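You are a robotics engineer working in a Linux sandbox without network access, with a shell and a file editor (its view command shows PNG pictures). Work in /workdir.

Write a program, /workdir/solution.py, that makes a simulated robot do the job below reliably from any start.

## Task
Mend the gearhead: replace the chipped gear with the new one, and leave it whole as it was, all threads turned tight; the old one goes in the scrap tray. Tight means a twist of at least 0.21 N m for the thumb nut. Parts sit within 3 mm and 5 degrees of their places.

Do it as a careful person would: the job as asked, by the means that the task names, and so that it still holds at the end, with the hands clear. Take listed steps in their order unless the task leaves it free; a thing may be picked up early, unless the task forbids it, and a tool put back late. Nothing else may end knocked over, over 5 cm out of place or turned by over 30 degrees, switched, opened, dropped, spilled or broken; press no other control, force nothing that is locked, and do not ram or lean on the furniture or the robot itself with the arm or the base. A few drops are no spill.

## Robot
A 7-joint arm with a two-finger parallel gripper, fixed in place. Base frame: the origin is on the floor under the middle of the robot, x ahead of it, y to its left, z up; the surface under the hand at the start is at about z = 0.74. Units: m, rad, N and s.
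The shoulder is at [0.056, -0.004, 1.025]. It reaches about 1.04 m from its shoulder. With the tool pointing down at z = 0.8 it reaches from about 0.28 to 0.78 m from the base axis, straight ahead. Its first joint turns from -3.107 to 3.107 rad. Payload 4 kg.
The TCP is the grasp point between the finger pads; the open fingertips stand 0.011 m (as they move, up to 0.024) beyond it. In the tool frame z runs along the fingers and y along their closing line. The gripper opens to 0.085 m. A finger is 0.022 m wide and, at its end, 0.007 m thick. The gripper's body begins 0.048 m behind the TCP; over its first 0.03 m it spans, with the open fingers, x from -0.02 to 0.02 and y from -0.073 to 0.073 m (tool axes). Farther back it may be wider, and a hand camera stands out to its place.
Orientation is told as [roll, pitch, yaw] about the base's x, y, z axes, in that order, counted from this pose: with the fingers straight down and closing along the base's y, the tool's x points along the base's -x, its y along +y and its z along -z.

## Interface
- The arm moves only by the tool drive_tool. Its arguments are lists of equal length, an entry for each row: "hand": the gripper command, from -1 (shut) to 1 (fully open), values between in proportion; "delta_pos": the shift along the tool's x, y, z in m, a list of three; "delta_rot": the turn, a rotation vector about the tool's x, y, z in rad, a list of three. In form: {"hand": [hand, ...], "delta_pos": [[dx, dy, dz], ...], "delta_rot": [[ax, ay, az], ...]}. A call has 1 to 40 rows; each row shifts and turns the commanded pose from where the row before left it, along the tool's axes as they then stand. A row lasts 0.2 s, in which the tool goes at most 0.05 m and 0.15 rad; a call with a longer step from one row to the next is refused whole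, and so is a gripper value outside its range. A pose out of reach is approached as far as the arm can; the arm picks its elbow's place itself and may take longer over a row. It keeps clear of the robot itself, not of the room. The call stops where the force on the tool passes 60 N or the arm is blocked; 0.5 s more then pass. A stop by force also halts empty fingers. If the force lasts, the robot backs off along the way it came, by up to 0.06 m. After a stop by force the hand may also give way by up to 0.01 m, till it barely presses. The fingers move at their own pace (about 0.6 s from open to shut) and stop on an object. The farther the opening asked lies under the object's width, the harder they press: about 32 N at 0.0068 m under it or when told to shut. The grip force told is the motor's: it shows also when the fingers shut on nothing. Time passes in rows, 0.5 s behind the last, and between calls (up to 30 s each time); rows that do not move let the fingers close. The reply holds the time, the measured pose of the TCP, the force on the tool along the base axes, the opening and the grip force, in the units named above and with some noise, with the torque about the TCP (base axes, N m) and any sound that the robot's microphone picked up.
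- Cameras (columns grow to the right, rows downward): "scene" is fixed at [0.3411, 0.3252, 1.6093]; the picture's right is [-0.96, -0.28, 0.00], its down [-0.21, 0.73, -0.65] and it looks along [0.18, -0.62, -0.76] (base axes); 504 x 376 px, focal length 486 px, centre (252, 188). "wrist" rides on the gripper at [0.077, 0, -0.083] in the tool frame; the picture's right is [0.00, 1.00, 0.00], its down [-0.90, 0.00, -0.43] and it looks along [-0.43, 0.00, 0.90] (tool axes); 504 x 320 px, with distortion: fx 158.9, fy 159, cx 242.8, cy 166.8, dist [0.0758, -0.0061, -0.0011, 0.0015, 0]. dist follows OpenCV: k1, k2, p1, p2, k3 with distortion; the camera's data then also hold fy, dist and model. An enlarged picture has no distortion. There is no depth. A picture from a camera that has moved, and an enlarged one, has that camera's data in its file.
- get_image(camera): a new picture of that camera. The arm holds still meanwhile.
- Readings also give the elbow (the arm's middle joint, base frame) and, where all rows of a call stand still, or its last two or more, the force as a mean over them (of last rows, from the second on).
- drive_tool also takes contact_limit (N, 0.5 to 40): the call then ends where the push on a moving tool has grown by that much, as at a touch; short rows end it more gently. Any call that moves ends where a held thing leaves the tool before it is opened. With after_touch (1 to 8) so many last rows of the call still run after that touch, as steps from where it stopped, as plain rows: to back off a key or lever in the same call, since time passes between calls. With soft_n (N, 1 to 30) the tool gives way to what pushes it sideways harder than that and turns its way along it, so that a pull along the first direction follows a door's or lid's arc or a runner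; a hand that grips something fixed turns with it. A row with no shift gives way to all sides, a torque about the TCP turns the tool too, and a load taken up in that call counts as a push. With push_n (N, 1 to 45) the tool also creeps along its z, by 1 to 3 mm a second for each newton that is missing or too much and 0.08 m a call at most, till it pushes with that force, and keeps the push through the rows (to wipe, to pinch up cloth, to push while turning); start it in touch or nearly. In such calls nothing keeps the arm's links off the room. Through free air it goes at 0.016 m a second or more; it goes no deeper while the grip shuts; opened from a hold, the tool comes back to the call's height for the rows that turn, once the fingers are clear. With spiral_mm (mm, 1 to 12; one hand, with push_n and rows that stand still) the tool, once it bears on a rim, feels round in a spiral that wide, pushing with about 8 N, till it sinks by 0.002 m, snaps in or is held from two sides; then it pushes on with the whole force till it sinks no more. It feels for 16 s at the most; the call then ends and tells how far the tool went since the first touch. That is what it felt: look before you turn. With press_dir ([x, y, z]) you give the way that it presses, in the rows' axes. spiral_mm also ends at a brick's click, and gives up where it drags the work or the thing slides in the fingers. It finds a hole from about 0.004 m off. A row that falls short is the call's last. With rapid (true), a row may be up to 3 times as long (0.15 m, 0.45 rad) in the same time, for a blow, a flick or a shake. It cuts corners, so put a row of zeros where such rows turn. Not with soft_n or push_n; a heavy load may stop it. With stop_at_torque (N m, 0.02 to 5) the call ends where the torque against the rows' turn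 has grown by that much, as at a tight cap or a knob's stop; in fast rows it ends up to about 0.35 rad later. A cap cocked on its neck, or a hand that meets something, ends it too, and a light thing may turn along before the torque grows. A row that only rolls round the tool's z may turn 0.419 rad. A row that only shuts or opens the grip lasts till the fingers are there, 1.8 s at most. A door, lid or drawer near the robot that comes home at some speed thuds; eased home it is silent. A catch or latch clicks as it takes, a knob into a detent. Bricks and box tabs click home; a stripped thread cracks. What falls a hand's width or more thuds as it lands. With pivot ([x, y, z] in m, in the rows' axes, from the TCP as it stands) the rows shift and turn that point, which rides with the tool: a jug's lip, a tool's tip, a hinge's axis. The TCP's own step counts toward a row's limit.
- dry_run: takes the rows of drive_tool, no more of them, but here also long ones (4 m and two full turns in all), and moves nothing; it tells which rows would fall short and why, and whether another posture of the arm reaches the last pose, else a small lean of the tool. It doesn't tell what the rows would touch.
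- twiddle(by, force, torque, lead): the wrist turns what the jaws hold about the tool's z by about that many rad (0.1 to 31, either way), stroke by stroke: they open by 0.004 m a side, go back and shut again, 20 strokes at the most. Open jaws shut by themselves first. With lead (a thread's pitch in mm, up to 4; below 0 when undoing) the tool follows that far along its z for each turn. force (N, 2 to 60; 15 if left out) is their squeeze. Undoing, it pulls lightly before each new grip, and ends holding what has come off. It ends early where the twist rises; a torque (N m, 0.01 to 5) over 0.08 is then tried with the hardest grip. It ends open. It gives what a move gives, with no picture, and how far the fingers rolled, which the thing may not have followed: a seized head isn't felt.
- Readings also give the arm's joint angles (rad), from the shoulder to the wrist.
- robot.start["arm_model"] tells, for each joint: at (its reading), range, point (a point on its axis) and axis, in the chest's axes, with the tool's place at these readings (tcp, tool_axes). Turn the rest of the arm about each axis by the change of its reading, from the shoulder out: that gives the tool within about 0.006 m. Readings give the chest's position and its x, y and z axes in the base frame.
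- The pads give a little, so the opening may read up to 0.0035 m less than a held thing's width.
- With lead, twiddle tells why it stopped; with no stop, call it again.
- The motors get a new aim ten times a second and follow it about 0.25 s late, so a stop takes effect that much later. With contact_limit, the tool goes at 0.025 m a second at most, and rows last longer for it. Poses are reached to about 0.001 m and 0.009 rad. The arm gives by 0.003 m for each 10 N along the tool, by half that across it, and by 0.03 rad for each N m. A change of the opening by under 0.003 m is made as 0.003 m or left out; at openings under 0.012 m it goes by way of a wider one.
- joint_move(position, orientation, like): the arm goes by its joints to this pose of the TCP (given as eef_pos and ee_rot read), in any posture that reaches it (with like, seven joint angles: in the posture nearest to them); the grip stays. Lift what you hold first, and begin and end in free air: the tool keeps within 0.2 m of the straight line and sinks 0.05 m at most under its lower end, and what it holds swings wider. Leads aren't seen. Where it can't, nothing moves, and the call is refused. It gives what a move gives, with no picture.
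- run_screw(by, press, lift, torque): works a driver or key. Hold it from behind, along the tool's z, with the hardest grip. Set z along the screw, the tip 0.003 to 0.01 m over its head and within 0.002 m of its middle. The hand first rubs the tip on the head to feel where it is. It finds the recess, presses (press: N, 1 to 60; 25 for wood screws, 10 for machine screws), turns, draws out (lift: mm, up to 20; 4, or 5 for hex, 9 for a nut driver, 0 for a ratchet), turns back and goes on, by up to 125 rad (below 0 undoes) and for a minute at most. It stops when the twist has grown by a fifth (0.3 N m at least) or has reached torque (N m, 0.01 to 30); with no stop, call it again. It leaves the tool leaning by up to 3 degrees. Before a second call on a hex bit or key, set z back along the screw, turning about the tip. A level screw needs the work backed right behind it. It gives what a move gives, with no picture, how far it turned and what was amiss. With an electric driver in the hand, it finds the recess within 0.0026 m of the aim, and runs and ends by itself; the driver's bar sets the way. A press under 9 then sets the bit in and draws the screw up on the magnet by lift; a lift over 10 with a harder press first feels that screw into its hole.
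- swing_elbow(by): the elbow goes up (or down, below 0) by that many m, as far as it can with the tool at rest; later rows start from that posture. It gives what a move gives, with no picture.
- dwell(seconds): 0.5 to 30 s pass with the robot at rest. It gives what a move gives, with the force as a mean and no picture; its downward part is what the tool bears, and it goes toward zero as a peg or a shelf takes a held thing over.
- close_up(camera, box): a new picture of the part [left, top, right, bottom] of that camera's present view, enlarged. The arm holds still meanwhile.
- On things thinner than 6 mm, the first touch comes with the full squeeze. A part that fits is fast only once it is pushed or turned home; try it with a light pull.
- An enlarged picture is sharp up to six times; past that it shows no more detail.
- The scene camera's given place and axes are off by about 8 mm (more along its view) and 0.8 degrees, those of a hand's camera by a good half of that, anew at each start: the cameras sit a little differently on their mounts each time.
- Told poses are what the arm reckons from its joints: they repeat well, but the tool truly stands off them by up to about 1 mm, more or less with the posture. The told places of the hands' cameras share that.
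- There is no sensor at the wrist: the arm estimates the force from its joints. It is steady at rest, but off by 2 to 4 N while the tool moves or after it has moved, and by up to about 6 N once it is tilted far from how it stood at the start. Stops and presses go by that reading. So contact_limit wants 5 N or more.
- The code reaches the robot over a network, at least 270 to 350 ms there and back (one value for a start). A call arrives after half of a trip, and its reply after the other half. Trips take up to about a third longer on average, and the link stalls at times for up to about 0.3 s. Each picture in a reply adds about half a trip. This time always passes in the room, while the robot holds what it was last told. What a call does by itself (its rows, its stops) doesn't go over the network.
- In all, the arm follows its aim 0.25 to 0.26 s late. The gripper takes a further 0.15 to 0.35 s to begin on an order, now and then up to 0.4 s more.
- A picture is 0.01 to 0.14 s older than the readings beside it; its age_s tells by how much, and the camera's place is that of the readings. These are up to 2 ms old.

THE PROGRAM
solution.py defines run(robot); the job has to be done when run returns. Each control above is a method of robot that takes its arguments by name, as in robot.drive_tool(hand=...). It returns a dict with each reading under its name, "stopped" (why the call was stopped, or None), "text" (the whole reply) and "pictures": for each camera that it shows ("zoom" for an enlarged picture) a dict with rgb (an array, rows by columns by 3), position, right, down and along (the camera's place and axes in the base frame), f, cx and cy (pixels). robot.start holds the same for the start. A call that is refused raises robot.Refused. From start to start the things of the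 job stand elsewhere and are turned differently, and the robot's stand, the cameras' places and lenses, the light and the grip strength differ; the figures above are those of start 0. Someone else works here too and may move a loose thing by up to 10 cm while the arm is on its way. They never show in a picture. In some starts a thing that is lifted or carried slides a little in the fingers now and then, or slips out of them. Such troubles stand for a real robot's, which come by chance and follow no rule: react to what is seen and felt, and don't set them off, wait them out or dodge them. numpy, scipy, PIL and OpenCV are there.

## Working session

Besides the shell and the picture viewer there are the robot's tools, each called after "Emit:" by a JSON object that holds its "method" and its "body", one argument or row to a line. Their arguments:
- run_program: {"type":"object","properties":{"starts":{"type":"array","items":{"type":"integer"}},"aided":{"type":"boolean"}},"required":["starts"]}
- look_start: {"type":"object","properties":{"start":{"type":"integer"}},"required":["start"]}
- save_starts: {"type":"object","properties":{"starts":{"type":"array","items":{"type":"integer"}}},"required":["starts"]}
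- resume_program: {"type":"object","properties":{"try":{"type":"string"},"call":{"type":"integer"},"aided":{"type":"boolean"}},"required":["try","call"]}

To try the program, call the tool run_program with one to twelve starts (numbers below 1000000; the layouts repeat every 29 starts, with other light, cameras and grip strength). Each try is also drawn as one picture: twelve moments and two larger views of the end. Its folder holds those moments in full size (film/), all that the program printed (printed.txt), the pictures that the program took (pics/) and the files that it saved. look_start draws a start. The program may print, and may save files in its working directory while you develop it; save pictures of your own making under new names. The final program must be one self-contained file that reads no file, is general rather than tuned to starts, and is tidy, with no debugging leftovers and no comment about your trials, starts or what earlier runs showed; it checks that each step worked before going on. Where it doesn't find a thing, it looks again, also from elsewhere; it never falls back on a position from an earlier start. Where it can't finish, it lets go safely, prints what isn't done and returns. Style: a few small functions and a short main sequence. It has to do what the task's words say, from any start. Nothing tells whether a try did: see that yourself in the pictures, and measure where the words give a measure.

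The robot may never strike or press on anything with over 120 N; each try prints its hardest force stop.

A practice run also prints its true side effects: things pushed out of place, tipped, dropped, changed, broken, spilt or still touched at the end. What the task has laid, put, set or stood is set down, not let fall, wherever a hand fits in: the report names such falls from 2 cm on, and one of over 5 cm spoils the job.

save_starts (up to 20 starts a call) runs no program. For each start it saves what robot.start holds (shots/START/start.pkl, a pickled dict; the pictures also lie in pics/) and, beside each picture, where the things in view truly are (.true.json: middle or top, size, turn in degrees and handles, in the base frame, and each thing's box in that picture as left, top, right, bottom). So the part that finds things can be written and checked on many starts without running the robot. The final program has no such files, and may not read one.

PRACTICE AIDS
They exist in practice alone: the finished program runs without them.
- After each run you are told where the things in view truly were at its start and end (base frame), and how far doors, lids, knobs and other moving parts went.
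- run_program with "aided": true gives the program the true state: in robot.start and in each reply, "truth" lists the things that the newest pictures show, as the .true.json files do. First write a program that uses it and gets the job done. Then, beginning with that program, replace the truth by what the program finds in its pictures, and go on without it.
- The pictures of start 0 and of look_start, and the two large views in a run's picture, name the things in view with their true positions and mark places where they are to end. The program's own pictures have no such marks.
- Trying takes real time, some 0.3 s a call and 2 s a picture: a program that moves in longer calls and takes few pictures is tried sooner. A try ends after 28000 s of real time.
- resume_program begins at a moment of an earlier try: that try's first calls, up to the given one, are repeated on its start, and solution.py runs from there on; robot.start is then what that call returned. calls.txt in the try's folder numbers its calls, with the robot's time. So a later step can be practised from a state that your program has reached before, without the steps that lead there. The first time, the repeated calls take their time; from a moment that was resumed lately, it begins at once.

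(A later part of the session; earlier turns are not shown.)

View /workdir/tmp/a.png

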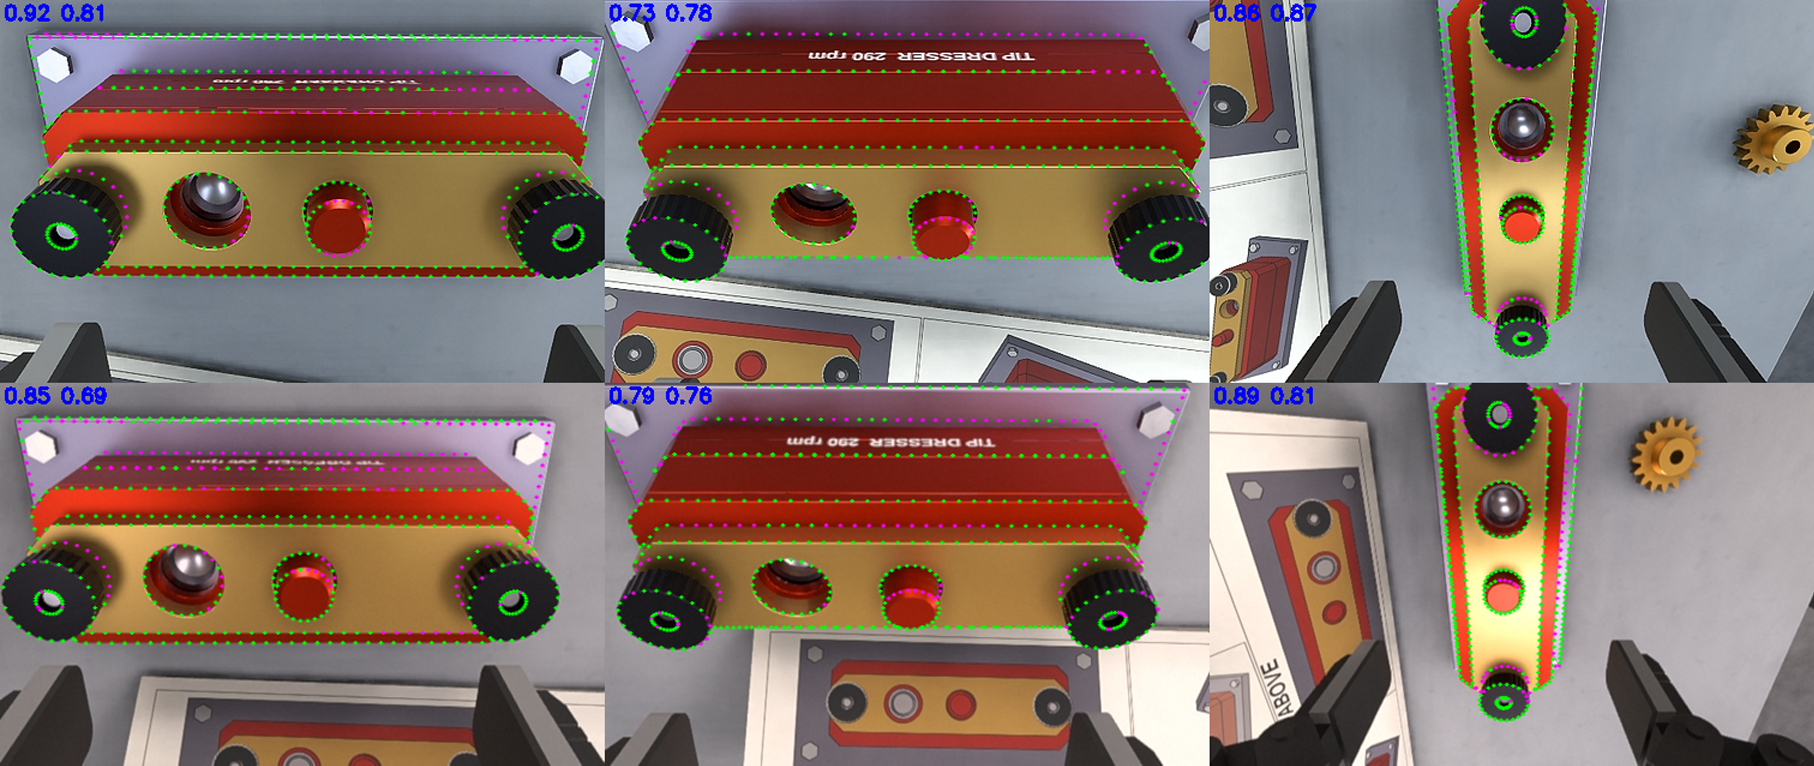

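```bash
cd /workdir; ls -la . src runs; cat src/a_vision.py
```

```text
.:
total 104
drwxr-xr-x  8 agent agent  4096 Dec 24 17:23 .
drwxr-xr-x 22 root  root   4096 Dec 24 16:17 ..
-rw-r--r--  1 agent agent 10333 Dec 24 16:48 aided.py
-rw-r--r--  1 agent agent  3272 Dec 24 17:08 geo0.py
-rw-r--r--  1 agent agent  1348 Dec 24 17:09 geo1.py
-rw-r--r--  1 agent agent  3114 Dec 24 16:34 lib0.py
-rw-r--r--  1 agent agent  3632 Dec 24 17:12 lib1.py
-rw-r--r--  1 agent agent   523 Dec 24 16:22 mont.py
drwxr-xr-x  2 agent agent  4096 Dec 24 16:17 pics
-rw-r--r--  1 agent agent   794 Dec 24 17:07 pm.py
-rw-r--r--  1 agent agent  1309 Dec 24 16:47 rect0.py
drwxr-xr-x 13 agent agent  4096 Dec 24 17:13 runs
-rw-r--r--  1 agent agent   756 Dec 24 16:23 s1.py
-rw-r--r--  1 agent agent   737 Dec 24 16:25 s2.py
-rw-r--r--  1 agent agent  1889 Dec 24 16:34 s3.py
-rw-r--r--  1 agent agent  1935 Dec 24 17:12 s4.py
drwxr-xr-x 17 agent agent  4096 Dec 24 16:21 shots
-rw-r--r--  1 agent agent  5567 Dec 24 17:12 solution.py
drwxr-xr-x  2 agent agent  4096 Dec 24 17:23 src
drwxr-xr-x  3 agent agent  4096 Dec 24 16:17 start0
drwxr-xr-x  2 agent agent  4096 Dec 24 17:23 tmp
-rw-r--r--  1 agent agent   588 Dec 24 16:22 tr.py
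-rw-r--r--  1 agent agent  2040 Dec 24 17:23 vt.py

runs:
total 52
drwxr-xr-x 13 agent agent 4096 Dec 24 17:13 .
drwxr-xr-x  8 agent agent 4096 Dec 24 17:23 ..
drwxr-xr-x  4 agent agent 4096 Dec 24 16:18 001_start0
drwxr-xr-x  4 agent agent 4096 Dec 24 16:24 003_start0
drwxr-xr-x  4 agent agent 4096 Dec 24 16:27 004_start0
drwxr-xr-x  4 agent agent 4096 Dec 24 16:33 005_start0
drwxr-xr-x  4 agent agent 4096 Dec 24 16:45 006_start0
drwxr-xr-x  4 agent agent 4096 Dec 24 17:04 007_start0
drwxr-xr-x  4 agent agent 4096 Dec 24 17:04 007_start12
drwxr-xr-x  4 agent agent 4096 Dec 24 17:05 007_start7
drwxr-xr-x  4 agent agent 4096 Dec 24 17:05 007_start8
drwxr-xr-x  4 agent agent 4096 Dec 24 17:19 008_start0
drwxr-xr-x  4 agent agent 4096 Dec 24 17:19 008_start8

src:
total 24
drwxr-xr-x 2 agent agent  4096 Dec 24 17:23 .
drwxr-xr-x 8 agent agent  4096 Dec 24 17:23 ..
-rw-r--r-- 1 agent agent 16367 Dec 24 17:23 a_vision.py
"""Mend the gearhead: take it apart, swap the chipped gear for the new one, and build it up again.

Everything is found with the wrist camera, by fitting the edges of a model of each part to
enlarged pictures. Poses are 4 x 4 matrices in the base frame. A part's origin is the middle of
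its foot; the gearhead's is on the table, with x along it towards the dressing wheel.
"""
from dataclasses import dataclass
from functools import lru_cache

import cv2
import numpy as np
from numpy.linalg import inv, norm
from scipy.spatial import ConvexHull
from scipy.spatial.transform import Rotation

PI = np.pi


# ---------------------------------------------------------------- poses

def pose(position=(0, 0, 0), turn=(0, 0, 0)):
    result = np.eye(4)
    result[:3, :3], result[:3, 3] = Rotation.from_rotvec(turn).as_matrix(), position
    return result


def shift(x=0.0, y=0.0, z=0.0):
    return pose((x, y, z))


def spin(angle):
    return pose(turn=(0, 0, angle))


def apply(frame, points):
    return points @ np.swapaxes(frame[..., :3, :3], -1, -2) + frame[..., None, :3, 3]


def turn_of(frame):
    return Rotation.from_matrix(frame[:3, :3]).as_rotvec()


def nudged(frame, change):
    """The frame shifted by change[:3] and turned about its origin by change[3:] (base axes)."""
    return pose(frame[:3, 3] + change[:3], change[3:]) @ pose(turn=turn_of(frame))


def wrap(angle, period=2 * PI):
    return (angle + period / 2) % period - period / 2


def heading(frame):
    return np.arctan2(frame[1, 0], frame[0, 0])


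def tilt(frame):
    return np.arccos(np.clip(frame[2, 2], -1, 1))


def apart(a, b):
    return norm(a[:2, 3] - b[:2, 3])


# ---------------------------------------------------------------- shapes

def circle(radius, x=0.0):
    angles = np.linspace(0, 2 * PI, 24, endpoint=False)
    return np.c_[x + radius * np.cos(angles), radius * np.sin(angles)]


def slab(length, width, corner):
    x, y = length / 2, width / 2
    half = np.array([(x, corner - y), (x, y - corner), (x - corner, y), (corner - x, y)])
    return np.vstack([half, -half])


def cog(teeth):
    """The outline of a gear of module 2.5 mm, with a tooth on its x axis."""
    pitch = teeth * 0.00125
    flank = np.array([(pitch - 0.0032, 0.0021), (pitch - 0.0005, 0.0018), (pitch + 0.0022, 0.0007)])
    tooth = np.vstack([flank * (1, -1), flank[::-1]])
    return np.vstack([tooth @ spin(2 * PI * k / teeth)[:2, :2].T for k in range(teeth)])


def at_height(outline, z):
    return np.c_[outline, np.full(len(outline), z)]


def planes(corners):
    return np.unique(ConvexHull(corners).equations.round(6), axis=0)


def hidden(eye, points, solids):
    """Which points lie in or behind one of the convex solids, as seen from the eye."""
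    result = np.zeros(len(points), bool)
    for solid in solids:
        start = solid[:, :3] @ eye + solid[:, 3] + 0.0002
        slope = (points - eye) @ solid[:, :3].T + 1e-12
        enter = np.where(slope < 0, -start / slope, 0).max(1)
        leave = np.where(slope > 0, -start / slope, 1).min(1)
        result |= enter < leave
    return result


class Shape:
    """Upright prisms, each given as (outline, bottom, top, colour, holes).

    Rows of edges hold a point, the edge's direction and a side; rows of spots a point on a face,
    its colour and a side. Side 1 shows only from above, -1 only from below, 0 from both.
    """

    def __init__(self, *prisms):
        self.prisms, self.blocks, edges, spots = prisms, [], [], []
        for outline, bottom, top, colour, holes in prisms:
            toothed = len(outline) > 24
            core = circle(norm(outline, axis=1).min()) if toothed else outline
            self.blocks.append(np.vstack([at_height(core, bottom), at_height(core, top)]))
            inner = self.inside(core, holes)
            for z, side in ((bottom, -1), (top, 1)):
                edges += self.along(outline, z, side * toothed)
                edges += [row for hole in holes for row in self.along(hole, z, side)]
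                spots += [(*point, z, colour, side) for point in inner]
        self.edges, self.spots = np.array(edges), np.array(spots)
        self.solids = [planes(block) for block in self.blocks]
        self.radius = norm(self.edges[:, :2], axis=1).max()
        self.height = self.edges[:, 2].max()

    @staticmethod
    def along(outline, z, side):
        rows = []
        for a, b in zip(outline, np.roll(outline, -1, 0)):
            count = int(np.ceil(norm(b - a) / 0.005))
            way = (b - a) / norm(b - a)
            rows += [(*(a + (b - a) * (k + 0.5) / count), z, *way, 0, side) for k in range(count)]
        return rows

    @staticmethod
    def inside(outline, holes):
        def depth(rim, point):
            return cv2.pointPolygonTest((rim * 1000).astype("f4"), tuple(point * 1000), True)

        tries = np.random.default_rng(0).uniform(outline.min(0), outline.max(0), (200, 2))
        return [p for p in tries
                if depth(outline, p) > 1.8 and all(depth(hole, p) < -1.8 for hole in holes)][:24]

    def placed(self, x, z):
        """The prisms of this shape, moved to become part of a larger one."""
        return [(outline + (x, 0), bottom + z, top + z, colour, [hole + (x, 0) for hole in holes])
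                for outline, bottom, top, colour, holes in self.prisms]


PALE, DARK, RED, GOLD = range(4)
STUD_X, SHAFT_X, WHEEL_X, PINION_X = 0.076, -0.007, 0.0355, -0.042
GEAR_Z, COVER_Z, SPACER_Z, PLATE_Z, NUT_Z = 0.022, 0.034, 0.044, 0.062, 0.071
SHAFT_TOP, STUD_TOP, TRAY_FLOOR = 0.058, 0.083, 0.004
BORE = [circle(0.0043)]
STUD_HOLES = [circle(0.0047, STUD_X), circle(0.0047, -STUD_X)]

NUT = Shape((circle(0.0148), 0, 0.016, DARK, BORE))
SPACER = Shape((circle(0.009), 0, 0.012, PALE, BORE))
GEAR = Shape((cog(16), 0, 0.010, GOLD, BORE), (circle(0.011), 0.010, 0.022, GOLD, BORE))
WHEEL = Shape((cog(18), 0, 0.010, PALE, []), (circle(0.011), 0.010, 0.032, PALE, []))
PINION = Shape((cog(12), 0, 0.010, PALE, BORE))
PLATE = Shape((slab(0.176, 0.042, 0.010), 0, 0.009, GOLD,
               STUD_HOLES + [circle(0.011, SHAFT_X), circle(0.0138, WHEEL_X)]))
COVER = Shape((slab(0.176, 0.062, 0.008), 0, 0.028, RED, STUD_HOLES + [circle(0.0108, WHEEL_X)]),
              (circle(0.0098, SHAFT_X), 0.028, 0.048, RED, []))
TRAY = Shape((slab(0.130, 0.100, 0.005), 0, 0.035, GOLD, []))
HOUSING = Shape((slab(0.224, 0.088, 0.001), 0, 0.008, PALE, []),
                (slab(0.176, 0.062, 0.008), 0.008, COVER_Z, RED, []))
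PINS = Shape(*[(circle(0.004, x), GEAR_Z, top, PALE, [])
               for x, top in ((STUD_X, STUD_TOP), (-STUD_X, STUD_TOP), (SHAFT_X, SHAFT_TOP))])
GEARHEAD = Shape(*HOUSING.prisms, *COVER.placed(0, COVER_Z), *PLATE.placed(0, PLATE_Z),
                 *NUT.placed(STUD_X, NUT_Z), *NUT.placed(-STUD_X, NUT_Z))


def fingertip(opening):
    """How far the fingertips stand beyond the TCP; they swing on links 57 mm long."""
    return np.sqrt(0.05715 ** 2 - (opening / 2 - 0.0054) ** 2) - 0.0327


@lru_cache(None)
def hand_blocks(millimetres):
    """The corners of convex blocks that hold the fingers and the palm (tool frame)."""
    y, z = millimetres / 2000, fingertip(millimetres / 1000)
    profiles = [(0.0115, [(y, z), (y + 0.008, z), (y, z - 0.04), (y + 0.016, z - 0.04)]),
                (0.015, [(y + 0.008, z - 0.02), (y + 0.003, z - 0.05), (y + 0.034, z - 0.05)]),
                (0.02, [(y + 0.002, z - 0.04), (y + 0.03, z - 0.045), (0.073, -0.07), (0.008, -0.08)]),
                (0.02, [(0, -0.048), (0.04, -0.048), (0, -0.08), (0.04, -0.08)])]
    return [np.array([(front * x, side * y, z) for y, z in profile for front in (1, -1)])
            for x, profile in profiles for side in (1, -1)]


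# ---------------------------------------------------------------- seeing

def camera_pose(picture):
    axes = np.c_[picture["right"], picture["down"], picture["along"]]
    return pose(picture["position"], Rotation.from_matrix(axes).as_rotvec())


class View:
    """An undistorted wrist picture, with the poses of the camera and of the tool that bore it."""

    def __init__(self, picture, told_mount, mount, opening):
        self.tool = camera_pose(picture) @ inv(told_mount)
        self.camera = self.tool @ mount
        self.f, self.centre = picture["f"], np.array([picture["cx"], picture["cy"]]) - 0.5
        self.rgb = cv2.GaussianBlur(picture["rgb"].astype("f4"), (0, 0), 0.8)
        self.size = np.array(self.rgb.shape[1::-1])
        self.hand = [planes(apply(self.tool, block)) for block in hand_blocks(round(opening * 1000))]
        tone = np.sqrt(self.rgb + 8) * 20
        dx, dy = cv2.Sobel(tone, -1, 1, 0) / 8, cv2.Sobel(tone, -1, 0, 1) / 8
        self.slopes = np.dstack([(dx * dx).mean(2), (dx * dy).mean(2), (dy * dy).mean(2)])
        self.faint = max(1.0, 2.5 * np.median(np.sqrt(self.slopes[..., 0] + self.slopes[..., 2])))

    def pixels(self, points, camera=None):
        local = apply(inv(self.camera if camera is None else camera), points)
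        return local[..., :2] / np.maximum(local[..., 2:], 0.01) * self.f + self.centre

    def grain(self, points):
        """Metres per pixel at these points."""
        return np.maximum((points - self.camera[:3, 3]) @ self.camera[:3, 2], 0.01) / self.f

    def shows(self, points):
        pixels = self.pixels(points)
        framed = ((pixels > 2) & (pixels < self.size - 3)).all(1)
        return framed & ~hidden(self.camera[:3, 3], points, self.hand)

    def facing(self, shape, place, rows):
        """Those rows of a shape's edges or spots that the shape itself does not hide."""
        eye = (inv(place) @ self.camera)[:3, 3]
        turned_to_us = rows[:, -1] * (eye[2] - rows[:, 2]) >= 0
        return rows[turned_to_us & ~hidden(eye, rows[:, :3], shape.solids)]

    def colours(self):
        """For each pixel, how well it suits each of the four colours (0 to 1)."""
        r, g, b = np.moveaxis(self.rgb, 2, 0) + 10
        red = np.clip(((r - g) / r - 0.3) / 0.15, 0, 1)
        gold = np.clip(((g - b) / r - 0.04) / 0.12, 0, 1) * (1 - red)
        plain = 1 - np.clip(((r - b) / r - 0.25) / 0.15, 0, 1)
        bright = np.maximum(r, b) / np.percentile(np.maximum(r, b), 80)
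        dark = np.clip((0.75 - bright) / 0.2, 0, 1)
        return np.dstack([plain * np.clip((bright - 0.25) / 0.2, 0, 1), plain * dark, red, gold])


def contrast(slopes, normals):
    """The strength of edges with these normals, less that of edges square to them."""
    x, y = normals[..., 0], normals[..., 1]
    across = np.maximum(slopes[..., 0] * x * x + 2 * slopes[..., 1] * x * y + slopes[..., 2] * y * y, 0)
    along = np.maximum(slopes[..., 0] + slopes[..., 2] - across, 0)
    return np.sqrt(across) - np.sqrt(along)


def sample(image, pixels):
    return cv2.remap(image, pixels.astype("f4"), None, cv2.INTER_LINEAR)


def thinned(rows, count):
    return rows[np.linspace(0, len(rows) - 1, min(count, len(rows))).astype(int)]


class Matcher:
    """Rates rough places of a shape by its edges and colours, each allowed to be a step off."""

    def __init__(self, view, step, about):
        self.view, self.step = view, step
        spread = np.ones((2 * int(round(0.5 * step / view.grain(about))) + 1,) * 2, np.uint8)
        normals = [np.array([-np.sin(a), np.cos(a)]) for a in np.arange(12) * PI / 12]
        strong = [contrast(view.slopes, normal) / view.faint for normal in normals]
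        self.edges = np.dstack([cv2.dilate(np.clip(s - 0.5, 0, 3) / 3, spread) for s in strong])
        self.colours = view.colours()

    def read(self, maps, pixels, layer):
        x, y = np.moveaxis(np.clip(pixels.round().astype(int), 0, self.view.size - 1), -1, 0)
        return maps[y, x, layer] * ((pixels >= 0) & (pixels < self.view.size)).all(-1)

    def rate(self, shape, place, offsets):
        """A score from 0 to 1 for the shape at this place, moved by each of the offsets."""
        view, offsets = self.view, offsets[:, None]
        edges, spots = (view.facing(shape, place, rows) for rows in (shape.edges, shape.spots))
        edges, spots = thinned(edges, 120), thinned(spots, 40)
        scores = np.zeros(len(offsets))
        if len(spots) and len(edges):
            pixels = view.pixels(apply(place, spots[:, :3]) + offsets)
            scores = self.read(self.colours, pixels, spots[:, 3].astype(int)).mean(1)
            likely = scores > 0.4
            points = apply(place, edges[:, :3]) + offsets[likely]
            pixels = view.pixels(points)
            way = view.pixels(points + 0.001 * edges[:, 3:6] @ place[:3, :3].T) - pixels
            layer = (np.arctan2(way[..., 1], way[..., 0]) * 12 / PI).round().astype(int) % 12
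            scores[~likely] = 0
            scores[likely] *= self.read(self.edges, pixels, layer).mean(1)
        return scores


def grid(span, step, depth=0.0):
    across = np.arange(-round(span / step), round(span / step) + 1) * step
    levels = np.linspace(-depth, depth, 2 * round(depth / step / 2) + 1) if depth else [0]
    return np.stack(np.meshgrid(across, across, levels), -1).reshape(-1, 3)


def search(view, shape, places, offsets, step, count=1):
    """The best distinct matches, as (score, pose), among the places moved by the offsets."""
    matcher = Matcher(view, step, places[0][:3, 3])
    scores = np.array([matcher.rate(shape, place, offsets) for place in places])
    found = []
    while len(found) < count and scores.max() > 0:
        k, n = np.unravel_index(scores.argmax(), scores.shape)
        found.append((scores[k, n], shift(*offsets[n]) @ places[k]))
        scores[:, norm(offsets - offsets[n], axis=1) < 0.6 * shape.radius] = 0
    return found


class Trace:
    """The picture's edges that lie within reach of a shape's edges, and how far off they are."""

    def __init__(self, view, shape, place, reach):
        edges = view.facing(shape, place, shape.edges)
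        self.whole = len(edges)
        edges = edges[view.shows(apply(place, edges[:, :3]))]
        if len(edges) < 12:
            edges = shape.edges[:1]
        points = apply(place, edges[:, :3])
        self.view, self.points, self.grain = view, edges[:, :3], view.grain(points)
        pixels = view.pixels(points)
        way = view.pixels(points + 0.0001 * edges[:, 3:6] @ place[:3, :3].T) - pixels
        self.normals = way[:, ::-1] * (1, -1) / (norm(way, axis=1)[:, None] + 1e-9)
        steps = np.linspace(-1, 1, 41)
        offsets = np.maximum(reach / self.grain, 2.0)[:, None] * steps
        probes = pixels[:, None] + self.normals[:, None] * offsets[..., None]
        profile = contrast(sample(view.slopes, probes), self.normals[:, None]) / view.faint
        peaks = (profile > 1) & (profile >= np.roll(profile, 1, 1)) & (profile >= np.roll(profile, -1, 1))
        peaks[:, [0, -1]] = False
        best = (peaks * np.abs(profile) ** 0.3 * np.exp(-steps ** 2)).argmax(1)
        self.found, self.targets = peaks.any(1), probes[np.arange(len(best)), best]

    def misfit(self, place, camera=None):
        pixels = self.view.pixels(apply(place, self.points), camera)
        return ((pixels - self.targets) * self.normals).sum(1) * self.grain * self.found

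    def agrees(self, place):
        return self.found & (np.abs(self.misfit(place)) < np.maximum(0.0005, self.grain))


def solve(misfit, give, noise):
    """The small change that best removes the misfit; give tells how freely each number moves."""
    change, stiffness = np.zeros(len(give)), 1 / np.square(give)
    for _ in range(3):
        errors = misfit(change)
        slopes = np.stack([misfit(change + 1e-5 * e) - errors for e in np.eye(len(give))]) / 1e-5
        weighted = slopes / (noise ** 2 + errors ** 2)
        change -= np.linalg.solve(weighted @ slopes.T + np.diag(stiffness),
                                  weighted @ errors + stiffness * change)
    return change


FREE = (0.003, 0.003, 0.002, 0.03, 0.03, 0.05)
LEVEL = (0.003, 0.003, 1e-7, 1e-7, 1e-7, 0.05)


def refine(view, shape, place, give, reaches=(0.003, 0.002, 0.0012, 0.0008)):
    """Snap a shape onto the picture's edges. Gives the share of them that agree, and the pose."""
    for reach in reaches:
        trace = Trace(view, shape, place, reach)
        place = nudged(place, solve(lambda c: trace.misfit(nudged(place, c)), give, reach / 4))
    return trace.agrees(place).sum() / max(len(trace.points), 0.4 * trace.whole, 12), place
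```

```bash
cd /workdir; cat vt.py; echo ------; cat lib1.py; echo ------; cat aided.py; echo -----; cat pm.py
```

```text
import sys,glob,pickle,time
exec(open('src/a_vision.py').read())
from pm import tile
np.set_printoptions(precision=2,suppress=True,linewidth=200)
R0=np.diag([-1.,1,-1])
st=pickle.load(open('shots/0/start.pkl','rb'))
T0=np.eye(4); T0[:3,:3]=Rotation.from_euler('xyz',st['ee_rot']).as_matrix()@R0; T0[:3,3]=st['eef_pos']
TOLD=inv(T0)@camera_pose(st['pictures']['wrist'])
def load(f,mount=TOLD):
    d=pickle.load(open(f,'rb')); v=View(d['pic'],TOLD,mount,d['last']['opening']); v.truth=d['truth']; v.raw=d['pic']['rgb']; return v
def draw(v,shape,place,txt=''):
    im=v.raw.copy(); t=Trace(v,shape,place,0.0008); ok=t.agrees(place)
    for p,o in zip(v.pixels(apply(place,t.points)),ok): cv2.circle(im,tuple((p*16).astype(int)),16,(0,255,0) if o else (255,0,255),-1,16,4)
    cv2.putText(im,txt,(3,16),0,0.55,(0,0,255),2); return im
def calibrate(s):
    views=[load(f) for f in sorted(glob.glob(f'runs/007_start{s}/*_cal.pkl'))]
    c=[t for t in views[0].truth if t['name']=='gear cover'][0]
    G=pose([*c['centre'][:2],0.74],[0,0,np.radians(c['yaw'])]); tr=[]; ims=[]
    for v in views:
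        sc,p=search(v,GEARHEAD,[G],grid(0.02,0.002,0.012),0.002)[0]
        q,p=refine(v,GEARHEAD,p,FREE,(0.004,0.003,0.002,0.0012,0.0008)); tr.append(Trace(v,GEARHEAD,p,0.0008)); ims.append(draw(v,GEARHEAD,p,'%.2f %.2f'%(sc,q)))
    def mis(c): return np.concatenate([t.misfit(nudged(G,c[6:]),t.view.tool@TOLD@pose(c[:3],c[3:6])) for t in tr])
    c=solve(mis,[0.01]*3+[0.01]*3+[0.01,0.01,1e-7,1e-7,1e-7,0.05],0.05); m0=mis
    c2=solve(lambda d:m0(c+d),[0.01]*3+[0.01]*3+[0.01,0.01,1e-7,1e-7,1e-7,0.05],0.0004); c=c+c2
    c=c+solve(lambda d:m0(c+d),[0.01]*3+[0.01]*3+[0.01,0.01,1e-7,1e-7,1e-7,0.05],0.0004)
    print(s,c*1000,np.percentile(abs(mis(c)),[50,90])*1000)
    return TOLD@pose(c[:3],c[3:6]),nudged(G,c[6:]),ims
if __name__=='__main__':
    A=[]
    for s in (0,7,8,12):
        t=time.time(); m,G,ims=calibrate(s); pickle.dump((m,G),open(f'tmp/m{s}.pkl','wb')); print(time.time()-t); A+=ims[:3] if s in(7,12) else []
    tile(A,3,1.2)
------
import numpy as np, pickle
from scipy.spatial.transform import Rotation as Rot
R0=np.diag([-1.,1,-1]); PI=np.pi
def Rz(a): return Rot.from_euler('z',a).as_matrix()
def tip(w): return 0.0107+0.05715*(np.sqrt(1-((w/2-0.0054)/0.05715)**2)-0.76)
class A:
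    def __init__(s,robot):
        s.r=robot; s.last=robot.start; s.hand=1.0; s.n=0; s.truth=robot.start['truth']
    @property
    def p(s): return np.array(s.last['eef_pos'])
    @property
    def R(s): return Rot.from_euler('xyz',s.last['ee_rot']).as_matrix()@R0
    @property
    def yaw(s):
        p=s.p; y=s.last['ee_rot'][2]; g=s.last['joint angles'][6]+np.arctan2(p[1],p[0]-0.056)+PI
        return y+2*PI*np.round((g-y)/(2*PI))
    def call(s,name,**k):
        r=getattr(s.r,name)(**k)
        if 'eef_pos' in r: s.last=r
        extra=[l for l in r['text'].split('\n') if not l.startswith(('t:','eef_pos','ee_rot','contact_force','moment','opening','grip_force','joint angles','elbow','chest','joints allow','mean force','stopped'))]
        print(' ',name[:5],r.get('t'),r.get('eef_pos'),r.get('ee_rot'),'F',r.get('contact_force'),'M',r.get('moment'),'o',r.get('opening'),'g',r.get('grip_force'),'j7',r.get('joint angles',[0])[-1],(r['stopped'] or '')[:90],extra or '')
        return r
    def rows(s,dp,dr,hand=None,**k):
        hand=hand or [s.hand]*len(dp)
        for i in range(0,len(dp),40):
            r=s.call('drive_tool',hand=hand[i:i+40],delta_pos=dp[i:i+40],delta_rot=dr[i:i+40],**k)
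            if r['stopped']: break
        return r
    def go(s,p,yaw=None,lean=np.zeros(3),step=0.04,still=0,**k):
        y0=s.yaw; yaw=y0 if yaw is None else yaw
        R=s.R; l0=Rot.from_matrix(R@R0@Rz(-y0)).as_rotvec(); d=np.array(p)-s.p
        n=max(1,int(np.ceil(max(np.linalg.norm(d)/step,(abs(yaw-y0)+np.linalg.norm(lean-l0))/0.14))))
        dp=[];dr=[]
        for i in range(1,n+1):
            R1=Rot.from_rotvec(l0+(lean-l0)*i/n).as_matrix()@Rz(y0+(yaw-y0)*i/n)@R0
            dp.append((R.T@d/n).tolist()); dr.append(Rot.from_matrix(R.T@R1).as_rotvec().tolist()); R=R1
        return s.rows(dp+[[0,0,0]]*still,dr+[[0,0,0]]*still,**k)
    def exact(s,p,yaw,**k):
        for i in range(3):
            s.go(p,yaw,**k)
            if np.linalg.norm((s.p-p)[:2])<0.0003: break
    def roll(s,d,**k):
        n=int(np.ceil(abs(d)/0.3))
        return s.rows([[0,0,0]]*n,[[0,0,-d/n]]*n,**k)
    def grip(s,w):
        s.hand=float(np.clip(w/0.085*2-1,-1,1))
        return s.rows([[0,0,0]],[[0,0,0]])
    def snap(s,name,box=None,cam='wrist'):
        r=s.r.close_up(camera=cam,box=box) if box else s.r.get_image(camera=cam)
        pic=list(r['pictures'].values())[0]; s.n+=1; s.truth=r.get('truth') or []
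        pickle.dump(dict(pic=pic,p=s.p,R=s.R,last={k:v for k,v in s.last.items() if k!='pictures'},truth=s.truth),open('%03d_%s.pkl'%(s.n,name),'wb'))
        print('snap',s.n,name)
        return r
    def zoom(s,name,P,half):
        c=s.R.T@(np.array(P)-s.p)-[0.077,0,-0.083]
        x=c[1]; y=c@[-0.902,0,-0.4318]; z=c@[-0.4318,0,0.902]
        u=242.8+158.9*x/z; v=166.8+159*y/z; h=158.9*half/z
        if not(0<u<504 and 0<v<320): return
        return s.snap(name,[int(max(0,u-h*1.575)),int(max(0,v-h)),int(min(504,u+h*1.575)),int(min(320,v+h))])
    def get(s,name,near=None):
        L=[t for t in s.truth if t['name']==name]
        if not L: return None
        if near is not None: L.sort(key=lambda t:np.linalg.norm(np.array(t.get('centre',t.get('top')))[:2]-near[:2]))
        t=L[0]; print('   truth',name,t.get('centre',t.get('top')),t['yaw'],t.get('tilt'))
        return np.array(t.get('centre',t.get('top'))),np.radians(t['yaw'])
------
import numpy as np, pickle
from scipy.spatial.transform import Rotation as Rot
R0=np.diag([-1.,1,-1]); PI=np.pi
def Rz(a): return Rot.from_euler('z',a).as_matrix()
def tip(w): return 0.0107+0.05715*(np.sqrt(1-((w/2-0.0054)/0.05715)**2)-0.76)
class A:
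    def __init__(s,robot):
        s.r=robot; s.last=robot.start; s.hand=1.0; s.n=0; s.truth=robot.start['truth']
    @property
    def p(s): return np.array(s.last['eef_pos'])
    @property
    def R(s): return Rot.from_euler('xyz',s.last['ee_rot']).as_matrix()@R0
    @property
    def yaw(s):
        p=s.p; y=s.last['ee_rot'][2]; g=s.last['joint angles'][6]+np.arctan2(p[1],p[0]-0.056)+PI
        return y+2*PI*np.round((g-y)/(2*PI))
    def call(s,name,**k):
        r=getattr(s.r,name)(**k)
        if 'eef_pos' in r: s.last=r
        extra=[l for l in r['text'].split('\n') if not l.startswith(('t:','eef_pos','ee_rot','contact_force','moment','opening','grip_force','joint angles','elbow','chest','joints allow','mean force','stopped'))]
        print(' ',name[:5],r.get('t'),r.get('eef_pos'),r.get('ee_rot'),'F',r.get('contact_force'),'M',r.get('moment'),'o',r.get('opening'),'g',r.get('grip_force'),'j7',r.get('joint angles',[0])[-1],(r['stopped'] or '')[:90],extra or '')
        return r
    def rows(s,dp,dr,hand=None,**k):
        hand=hand or [s.hand]*len(dp)
        for i in range(0,len(dp),40):
            r=s.call('drive_tool',hand=hand[i:i+40],delta_pos=dp[i:i+40],delta_rot=dr[i:i+40],**k)
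            if r['stopped']: break
        return r
    def go(s,p,yaw=None,lean=np.zeros(3),step=0.04,still=0,**k):
        y0=s.yaw; yaw=y0 if yaw is None else yaw
        R=s.R; l0=Rot.from_matrix(R@R0@Rz(-y0)).as_rotvec(); d=np.array(p)-s.p
        n=max(1,int(np.ceil(max(np.linalg.norm(d)/step,(abs(yaw-y0)+np.linalg.norm(lean-l0))/0.14))))
        dp=[];dr=[]
        for i in range(1,n+1):
            R1=Rot.from_rotvec(l0+(lean-l0)*i/n).as_matrix()@Rz(y0+(yaw-y0)*i/n)@R0
            dp.append((R.T@d/n).tolist()); dr.append(Rot.from_matrix(R.T@R1).as_rotvec().tolist()); R=R1
        return s.rows(dp+[[0,0,0]]*still,dr+[[0,0,0]]*still,**k)
    def exact(s,p,yaw,**k):
        for i in range(3):
            s.go(p,yaw,**k)
            if np.linalg.norm((s.p-p)[:2])<0.0003: break
    def roll(s,d,**k):
        n=int(np.ceil(abs(d)/0.3))
        return s.rows([[0,0,0]]*n,[[0,0,-d/n]]*n,**k)
    def grip(s,w):
        s.hand=float(np.clip(w/0.085*2-1,-1,1))
        return s.rows([[0,0,0]],[[0,0,0]])
    def snap(s,name,box=None,cam='wrist'):
        r=s.r.close_up(camera=cam,box=box) if box else s.r.get_image(camera=cam)
        pic=list(r['pictures'].values())[0]; s.n+=1; s.truth=r.get('truth') or []
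        pickle.dump(dict(pic=pic,p=s.p,R=s.R,last={k:v for k,v in s.last.items() if k!='pictures'},truth=s.truth),open('%03d_%s.pkl'%(s.n,name),'wb'))
        print('snap',s.n,name)
        return r
    def zoom(s,name,P,half):
        c=s.R.T@(np.array(P)-s.p)-[0.077,0,-0.083]
        x=c[1]; y=c@[-0.902,0,-0.4318]; z=c@[-0.4318,0,0.902]
        u=242.8+158.9*x/z; v=166.8+159*y/z; h=158.9*half/z
        if not(0<u<504 and 0<v<320): return
        return s.snap(name,[int(max(0,u-h*1.575)),int(max(0,v-h)),int(min(504,u+h*1.575)),int(min(320,v+h))])
    def get(s,name,near=None):
        L=[t for t in s.truth if t['name']==name]
        if not L: return None
        if near is not None: L.sort(key=lambda t:np.linalg.norm(np.array(t.get('centre',t.get('top')))[:2]-near[:2]))
        t=L[0]; print('   truth',name,t.get('centre',t.get('top')),t['yaw'],t.get('tilt'))
        return np.array(t.get('centre',t.get('top'))),np.radians(t['yaw'])
# name: width, fingertip height over foot, height, view half, opening
PART={'thumb nut':(0.03,0.003,0.016,0.03,0.048),'guide plate':(0.042,0.0015,0.009,0.11,0.062),'gear cover':(0.062,0.008,0.028,0.11,0.085),
 'spacer bush':(0.018,0.002,0.012,0.025,0.036),'chipped gear':(0.02,0.0135,0.022,0.035,0.036),'new gear':(0.02,0.0135,0.022,0.035,0.036)}
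def run(robot):
    a=A(robot)
    C,g=a.get('gear cover'); g=np.round(g/(PI/4))*PI/4; W=g+PI
    gear=a.get('new gear')[0]; tray=a.get('scrap tray')[0]
    def L(x,y,z): return np.array([C[0],C[1],0])+Rz(g)@[x,y,0]+[0,0,z]
    def up(z): a.go([*a.p[:2],z])
    def hover(P,z,yaw): a.go([P[0],P[1],z],yaw)
    def tz(name,foot): return foot+PART[name][1]+tip(PART[name][0])
    def look(name,P,foot,tag):
        a.snap(tag+'_wide'); t=a.get(name,P)
        if t is None: return P,g
        a.zoom(tag,[*t[0][:2],foot+PART[name][2]],PART[name][3]); return t
    def pick(name,P,foot,clear,tag,yaw=None):
        a.hand=1.0; hover(P,max(a.p[2],0.87),W); hover(P,foot+PART[name][2]+0.06,W)
        P,y=look(name,P,foot,tag+'_before')
        a.grip(PART[name][4])
        yaw=W if yaw is None else y+PI+2*PI*np.round((W-y-PI)/(2*PI))
        a.exact(np.array([*P[:2],tz(name,foot)+0.025]),yaw)
        a.go([*P[:2],tz(name,foot)],yaw,step=0.005,contact_limit=10)
        a.grip(0)
        a.go([*P[:2],tz(name,clear)],yaw,step=0.008)
        held(name,tag+'_held')
    def held(name,tag):
        P=a.p-[0,0,tz(name,0)-PART[name][2]]
        a.zoom(tag,P,PART[name][3]); return a.get(name,P)
    def park(name,P,tag):
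        hover(P,a.p[2],W); hover(P,tz(name,0.752),W)
        held(name,tag+'_low')
        a.go([*P[:2],tz(name,0.735)],W,step=0.002,contact_limit=6)
        a.grip(PART[name][4]); a.hand=min(1,a.hand+0.2); up(0.74+PART[name][2]+0.06)
        look(name,P,0.74,tag+'_parked'); up(0.87)
    def insert(name,P,foot,top,tag,phase=False):
        hover(P,a.p[2],W); a.exact(np.array([*P[:2],tz(name,top+0.006)]),W)
        a.snap(tag+'_over_wide'); t=held(name,tag+'_over')
        Q=a.p.copy(); yaw=W
        if t is not None:
            if np.linalg.norm((P-t[0])[:2])>0.0012: Q[:2]+=(P-t[0])[:2]
            if phase: yaw=a.yaw+((g-t[1]+PI/16)%(PI/8)-PI/16)
        a.exact(Q,yaw)
        r=a.go([*Q[:2],tz(name,foot-0.003)],yaw,step=0.002,contact_limit=7)
        print('INSERT',name,'gap',a.p[2]-tz(name,foot))
        held(name,tag+'_in')
    def release(name,P,foot,tag):
        a.grip(PART[name][4]); up(foot+PART[name][2]+0.045); a.hand=1.0; up(foot+PART[name][2]+0.07)
        look(name,P,foot,tag+'_done'); up(0.88)
    def pull():
        p=a.p; r=a.go(p+[0,0,0.007],step=0.001,contact_limit=7)
        if r['stopped']: a.go(p)
        return not r['stopped']
    S=4.2
    def unscrew(P,tag):
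        y0=g+1.5*PI-S/2+0.1
        a.hand=1.0; hover(P,0.885,W); look('thumb nut',P,0.811,tag+'_on')
        a.grip(0.046); z=tz('thumb nut',0.811)
        a.exact(np.array([*P[:2],z+0.02]),y0); a.exact(np.array([*P[:2],z]),y0)
        for i in range(14):
            a.grip(0); a.roll(S)
            if i>=7:
                off=pull(); print('PULL',i+1,off)
                if off: break
            z+=S/2/PI*0.00125
            a.grip(0.042); a.roll(-S); a.go([*P[:2],z],y0)
        a.go([*P[:2],tz('thumb nut',0.835)],step=0.008); a.roll(W-a.yaw); held('thumb nut',tag+'_held')
    def screw(P,tag):
        y0=g+1.5*PI+S/2+0.1
        hover(P,a.p[2],y0); z=tz('thumb nut',0.831)
        a.exact(np.array([*P[:2],z]),y0); held('thumb nut',tag+'_over')
        a.go([*P[:2],tz('thumb nut',0.811)],y0,step=0.001,contact_limit=7)
        z=a.p[2]; print('NUT foot',z-tz('thumb nut',0))
        for i in range(6):
            a.go([*P[:2],z-0.0015]); a.roll(-S); print('stroke',i,'foot',a.p[2]-tz('thumb nut',0))
            if i in(0,1,2): print('PULL',pull())
            z-=S/2/PI*0.00125
            a.grip(0.042); a.roll(S); a.go([*P[:2],z],y0); 
            held('thumb nut',tag+'_s%d'%i)
            a.grip(0)
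        for i in range(3):
            r=a.call('twiddle',by=31,force=30,lead=1.25,torque=0.3); held('thumb nut',tag+'_t%d'%i)
            if r['stopped']: break
        a.hand=0.1; up(0.885); a.hand=1.0; a.roll(W-a.yaw); look('thumb nut',P,0.811,tag+'_done')
    # survey
    a.go(L(0,-0.2,1.05),g+PI/2); a.snap('survey')
    a.go(L(-0.25,-0.1,1.05),g+PI/2); a.snap('survey2')
    for i,(x,y,z,yaw,ln) in enumerate([(0,-0.01,0.90,g+PI/2,0),(0.0,-0.03,0.90,g+PI/2,0.4),(-0.01,0,0.88,W,0),(0,-0.02,0.88,W+PI/2,0),(0.01,0,0.88,W+PI,0),(0,-0.03,0.93,W,0)]):
        a.go(L(x,y,z),yaw,lean=Rz(g)@[ln,0,0]); a.zoom('cal',L(0,0,0.80),0.11 if i in(2,4,5) else 0.07)
    nA,nB=L(-0.076,0,0),L(0.076,0,0); sh=L(-0.007,0,0)
    sA,sB,sP,sC,sS=L(-0.15,-0.10,0),L(-0.16,0.0,0),L(-0.31,-0.13,0),L(-0.31,-0.02,0),L(-0.075,-0.095,0)
    unscrew(nA,'nutA'); park('thumb nut',sA,'nutA')
    unscrew(nB,'nutB'); park('thumb nut',sB,'nutB')
    pick('guide plate',C,0.802,0.835,'plate0',1); park('guide plate',sP,'plate')
    pick('gear cover',C,0.774,0.835,'cover0',1); park('gear cover',sC,'cover')
    pick('spacer bush',sh,0.784,0.835,'spacer0'); park('spacer bush',sS,'spacer')
    pick('chipped gear',sh,0.762,0.835,'old0')
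    d=tray[:2]-[0.056,0]; r=np.linalg.norm(d); u=np.array([*d/r,0]); ln=np.arcsin(max(0,(r-0.70)/0.33)); lean=np.cross(u,[0,0,1])*ln
    Rl=Rot.from_rotvec(lean).as_matrix(); off=Rl@[0,0,tz('chipped gear',0)]+[0,0,0.022*np.sin(ln)]
    a.go(np.array([*tray[:2],0.80])+off,W,lean=lean); a.snap('tray'); t=a.get('scrap tray')
    if t is not None: tray=t[0]
    a.go(np.array([*tray[:2],0.80])+off,W,lean=lean)
    a.go(np.array([*tray[:2],0.738])+off,W,lean=lean,step=0.003,contact_limit=6)
    a.grip(0.04); a.go(np.array([*tray[:2],0.82])+off,W,lean=lean); a.snap('tray_done'); a.get('chipped gear')
    a.hand=1.0; a.go(L(-0.007,0,0.87),W); a.zoom('empty',L(0,0,0.78),0.11); a.zoom('empty',L(-0.007,0,0.78),0.05)
    a.go(L(-0.007,-0.03,0.87),W-PI/2); a.zoom('empty',L(0,0,0.78),0.07); a.go(L(-0.007,0,0.87),W)
    pick('new gear',gear,0.74,0.835,'new'); insert('new gear',sh,0.762,0.80,'new',True); release('new gear',sh,0.762,'new')
    pick('spacer bush',sS,0.74,0.835,'spacer1'); insert('spacer bush',sh,0.784,0.80,'spacer'); release('spacer bush',sh,0.784,'spacer')
    pick('gear cover',sC,0.74,0.835,'cover1',1); insert('gear cover',C,0.774,0.826,'cover'); release('gear cover',C,0.774,'cover')
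    pick('guide plate',sP,0.74,0.835,'plate1',1); insert('guide plate',C,0.802,0.826,'plate'); release('guide plate',C,0.802,'plate')
    pick('thumb nut',sB,0.74,0.835,'nutB1'); screw(nB,'nutB')
    pick('thumb nut',sA,0.74,0.835,'nutA1'); screw(nA,'nutA')
    a.go(L(0,-0.03,0.95),W); a.snap('end')
-----
import sys,glob,pickle,cv2,numpy as np
def tile(ims,cols,scale=1,out='tmp/a.png'):
    h=max(i.shape[0] for i in ims);w=max(i.shape[1] for i in ims)
    ims=[np.pad(i,((0,h-i.shape[0]),(0,w-i.shape[1]),(0,0))) for i in ims]
    while len(ims)%cols: ims.append(0*ims[0])
    M=np.vstack([np.hstack(ims[i:i+cols]) for i in range(0,len(ims),cols)])
    if scale!=1: M=cv2.resize(M,None,fx=scale,fy=scale,interpolation=cv2.INTER_AREA if scale<1 else cv2.INTER_CUBIC)
    cv2.imwrite(out,M[...,::-1])
if __name__=='__main__':
    ims=[]
    for g in sys.argv[3:]:
        for f in sorted(glob.glob(g)):
            im=pickle.load(open(f,'rb'))['pic']['rgb'].copy(); cv2.putText(im,f.split('start')[1][:-4],(3,16),0,0.55,(0,255,0),1); ims.append(im)
    tile(ims,int(sys.argv[1]),float(sys.argv[2]))
```

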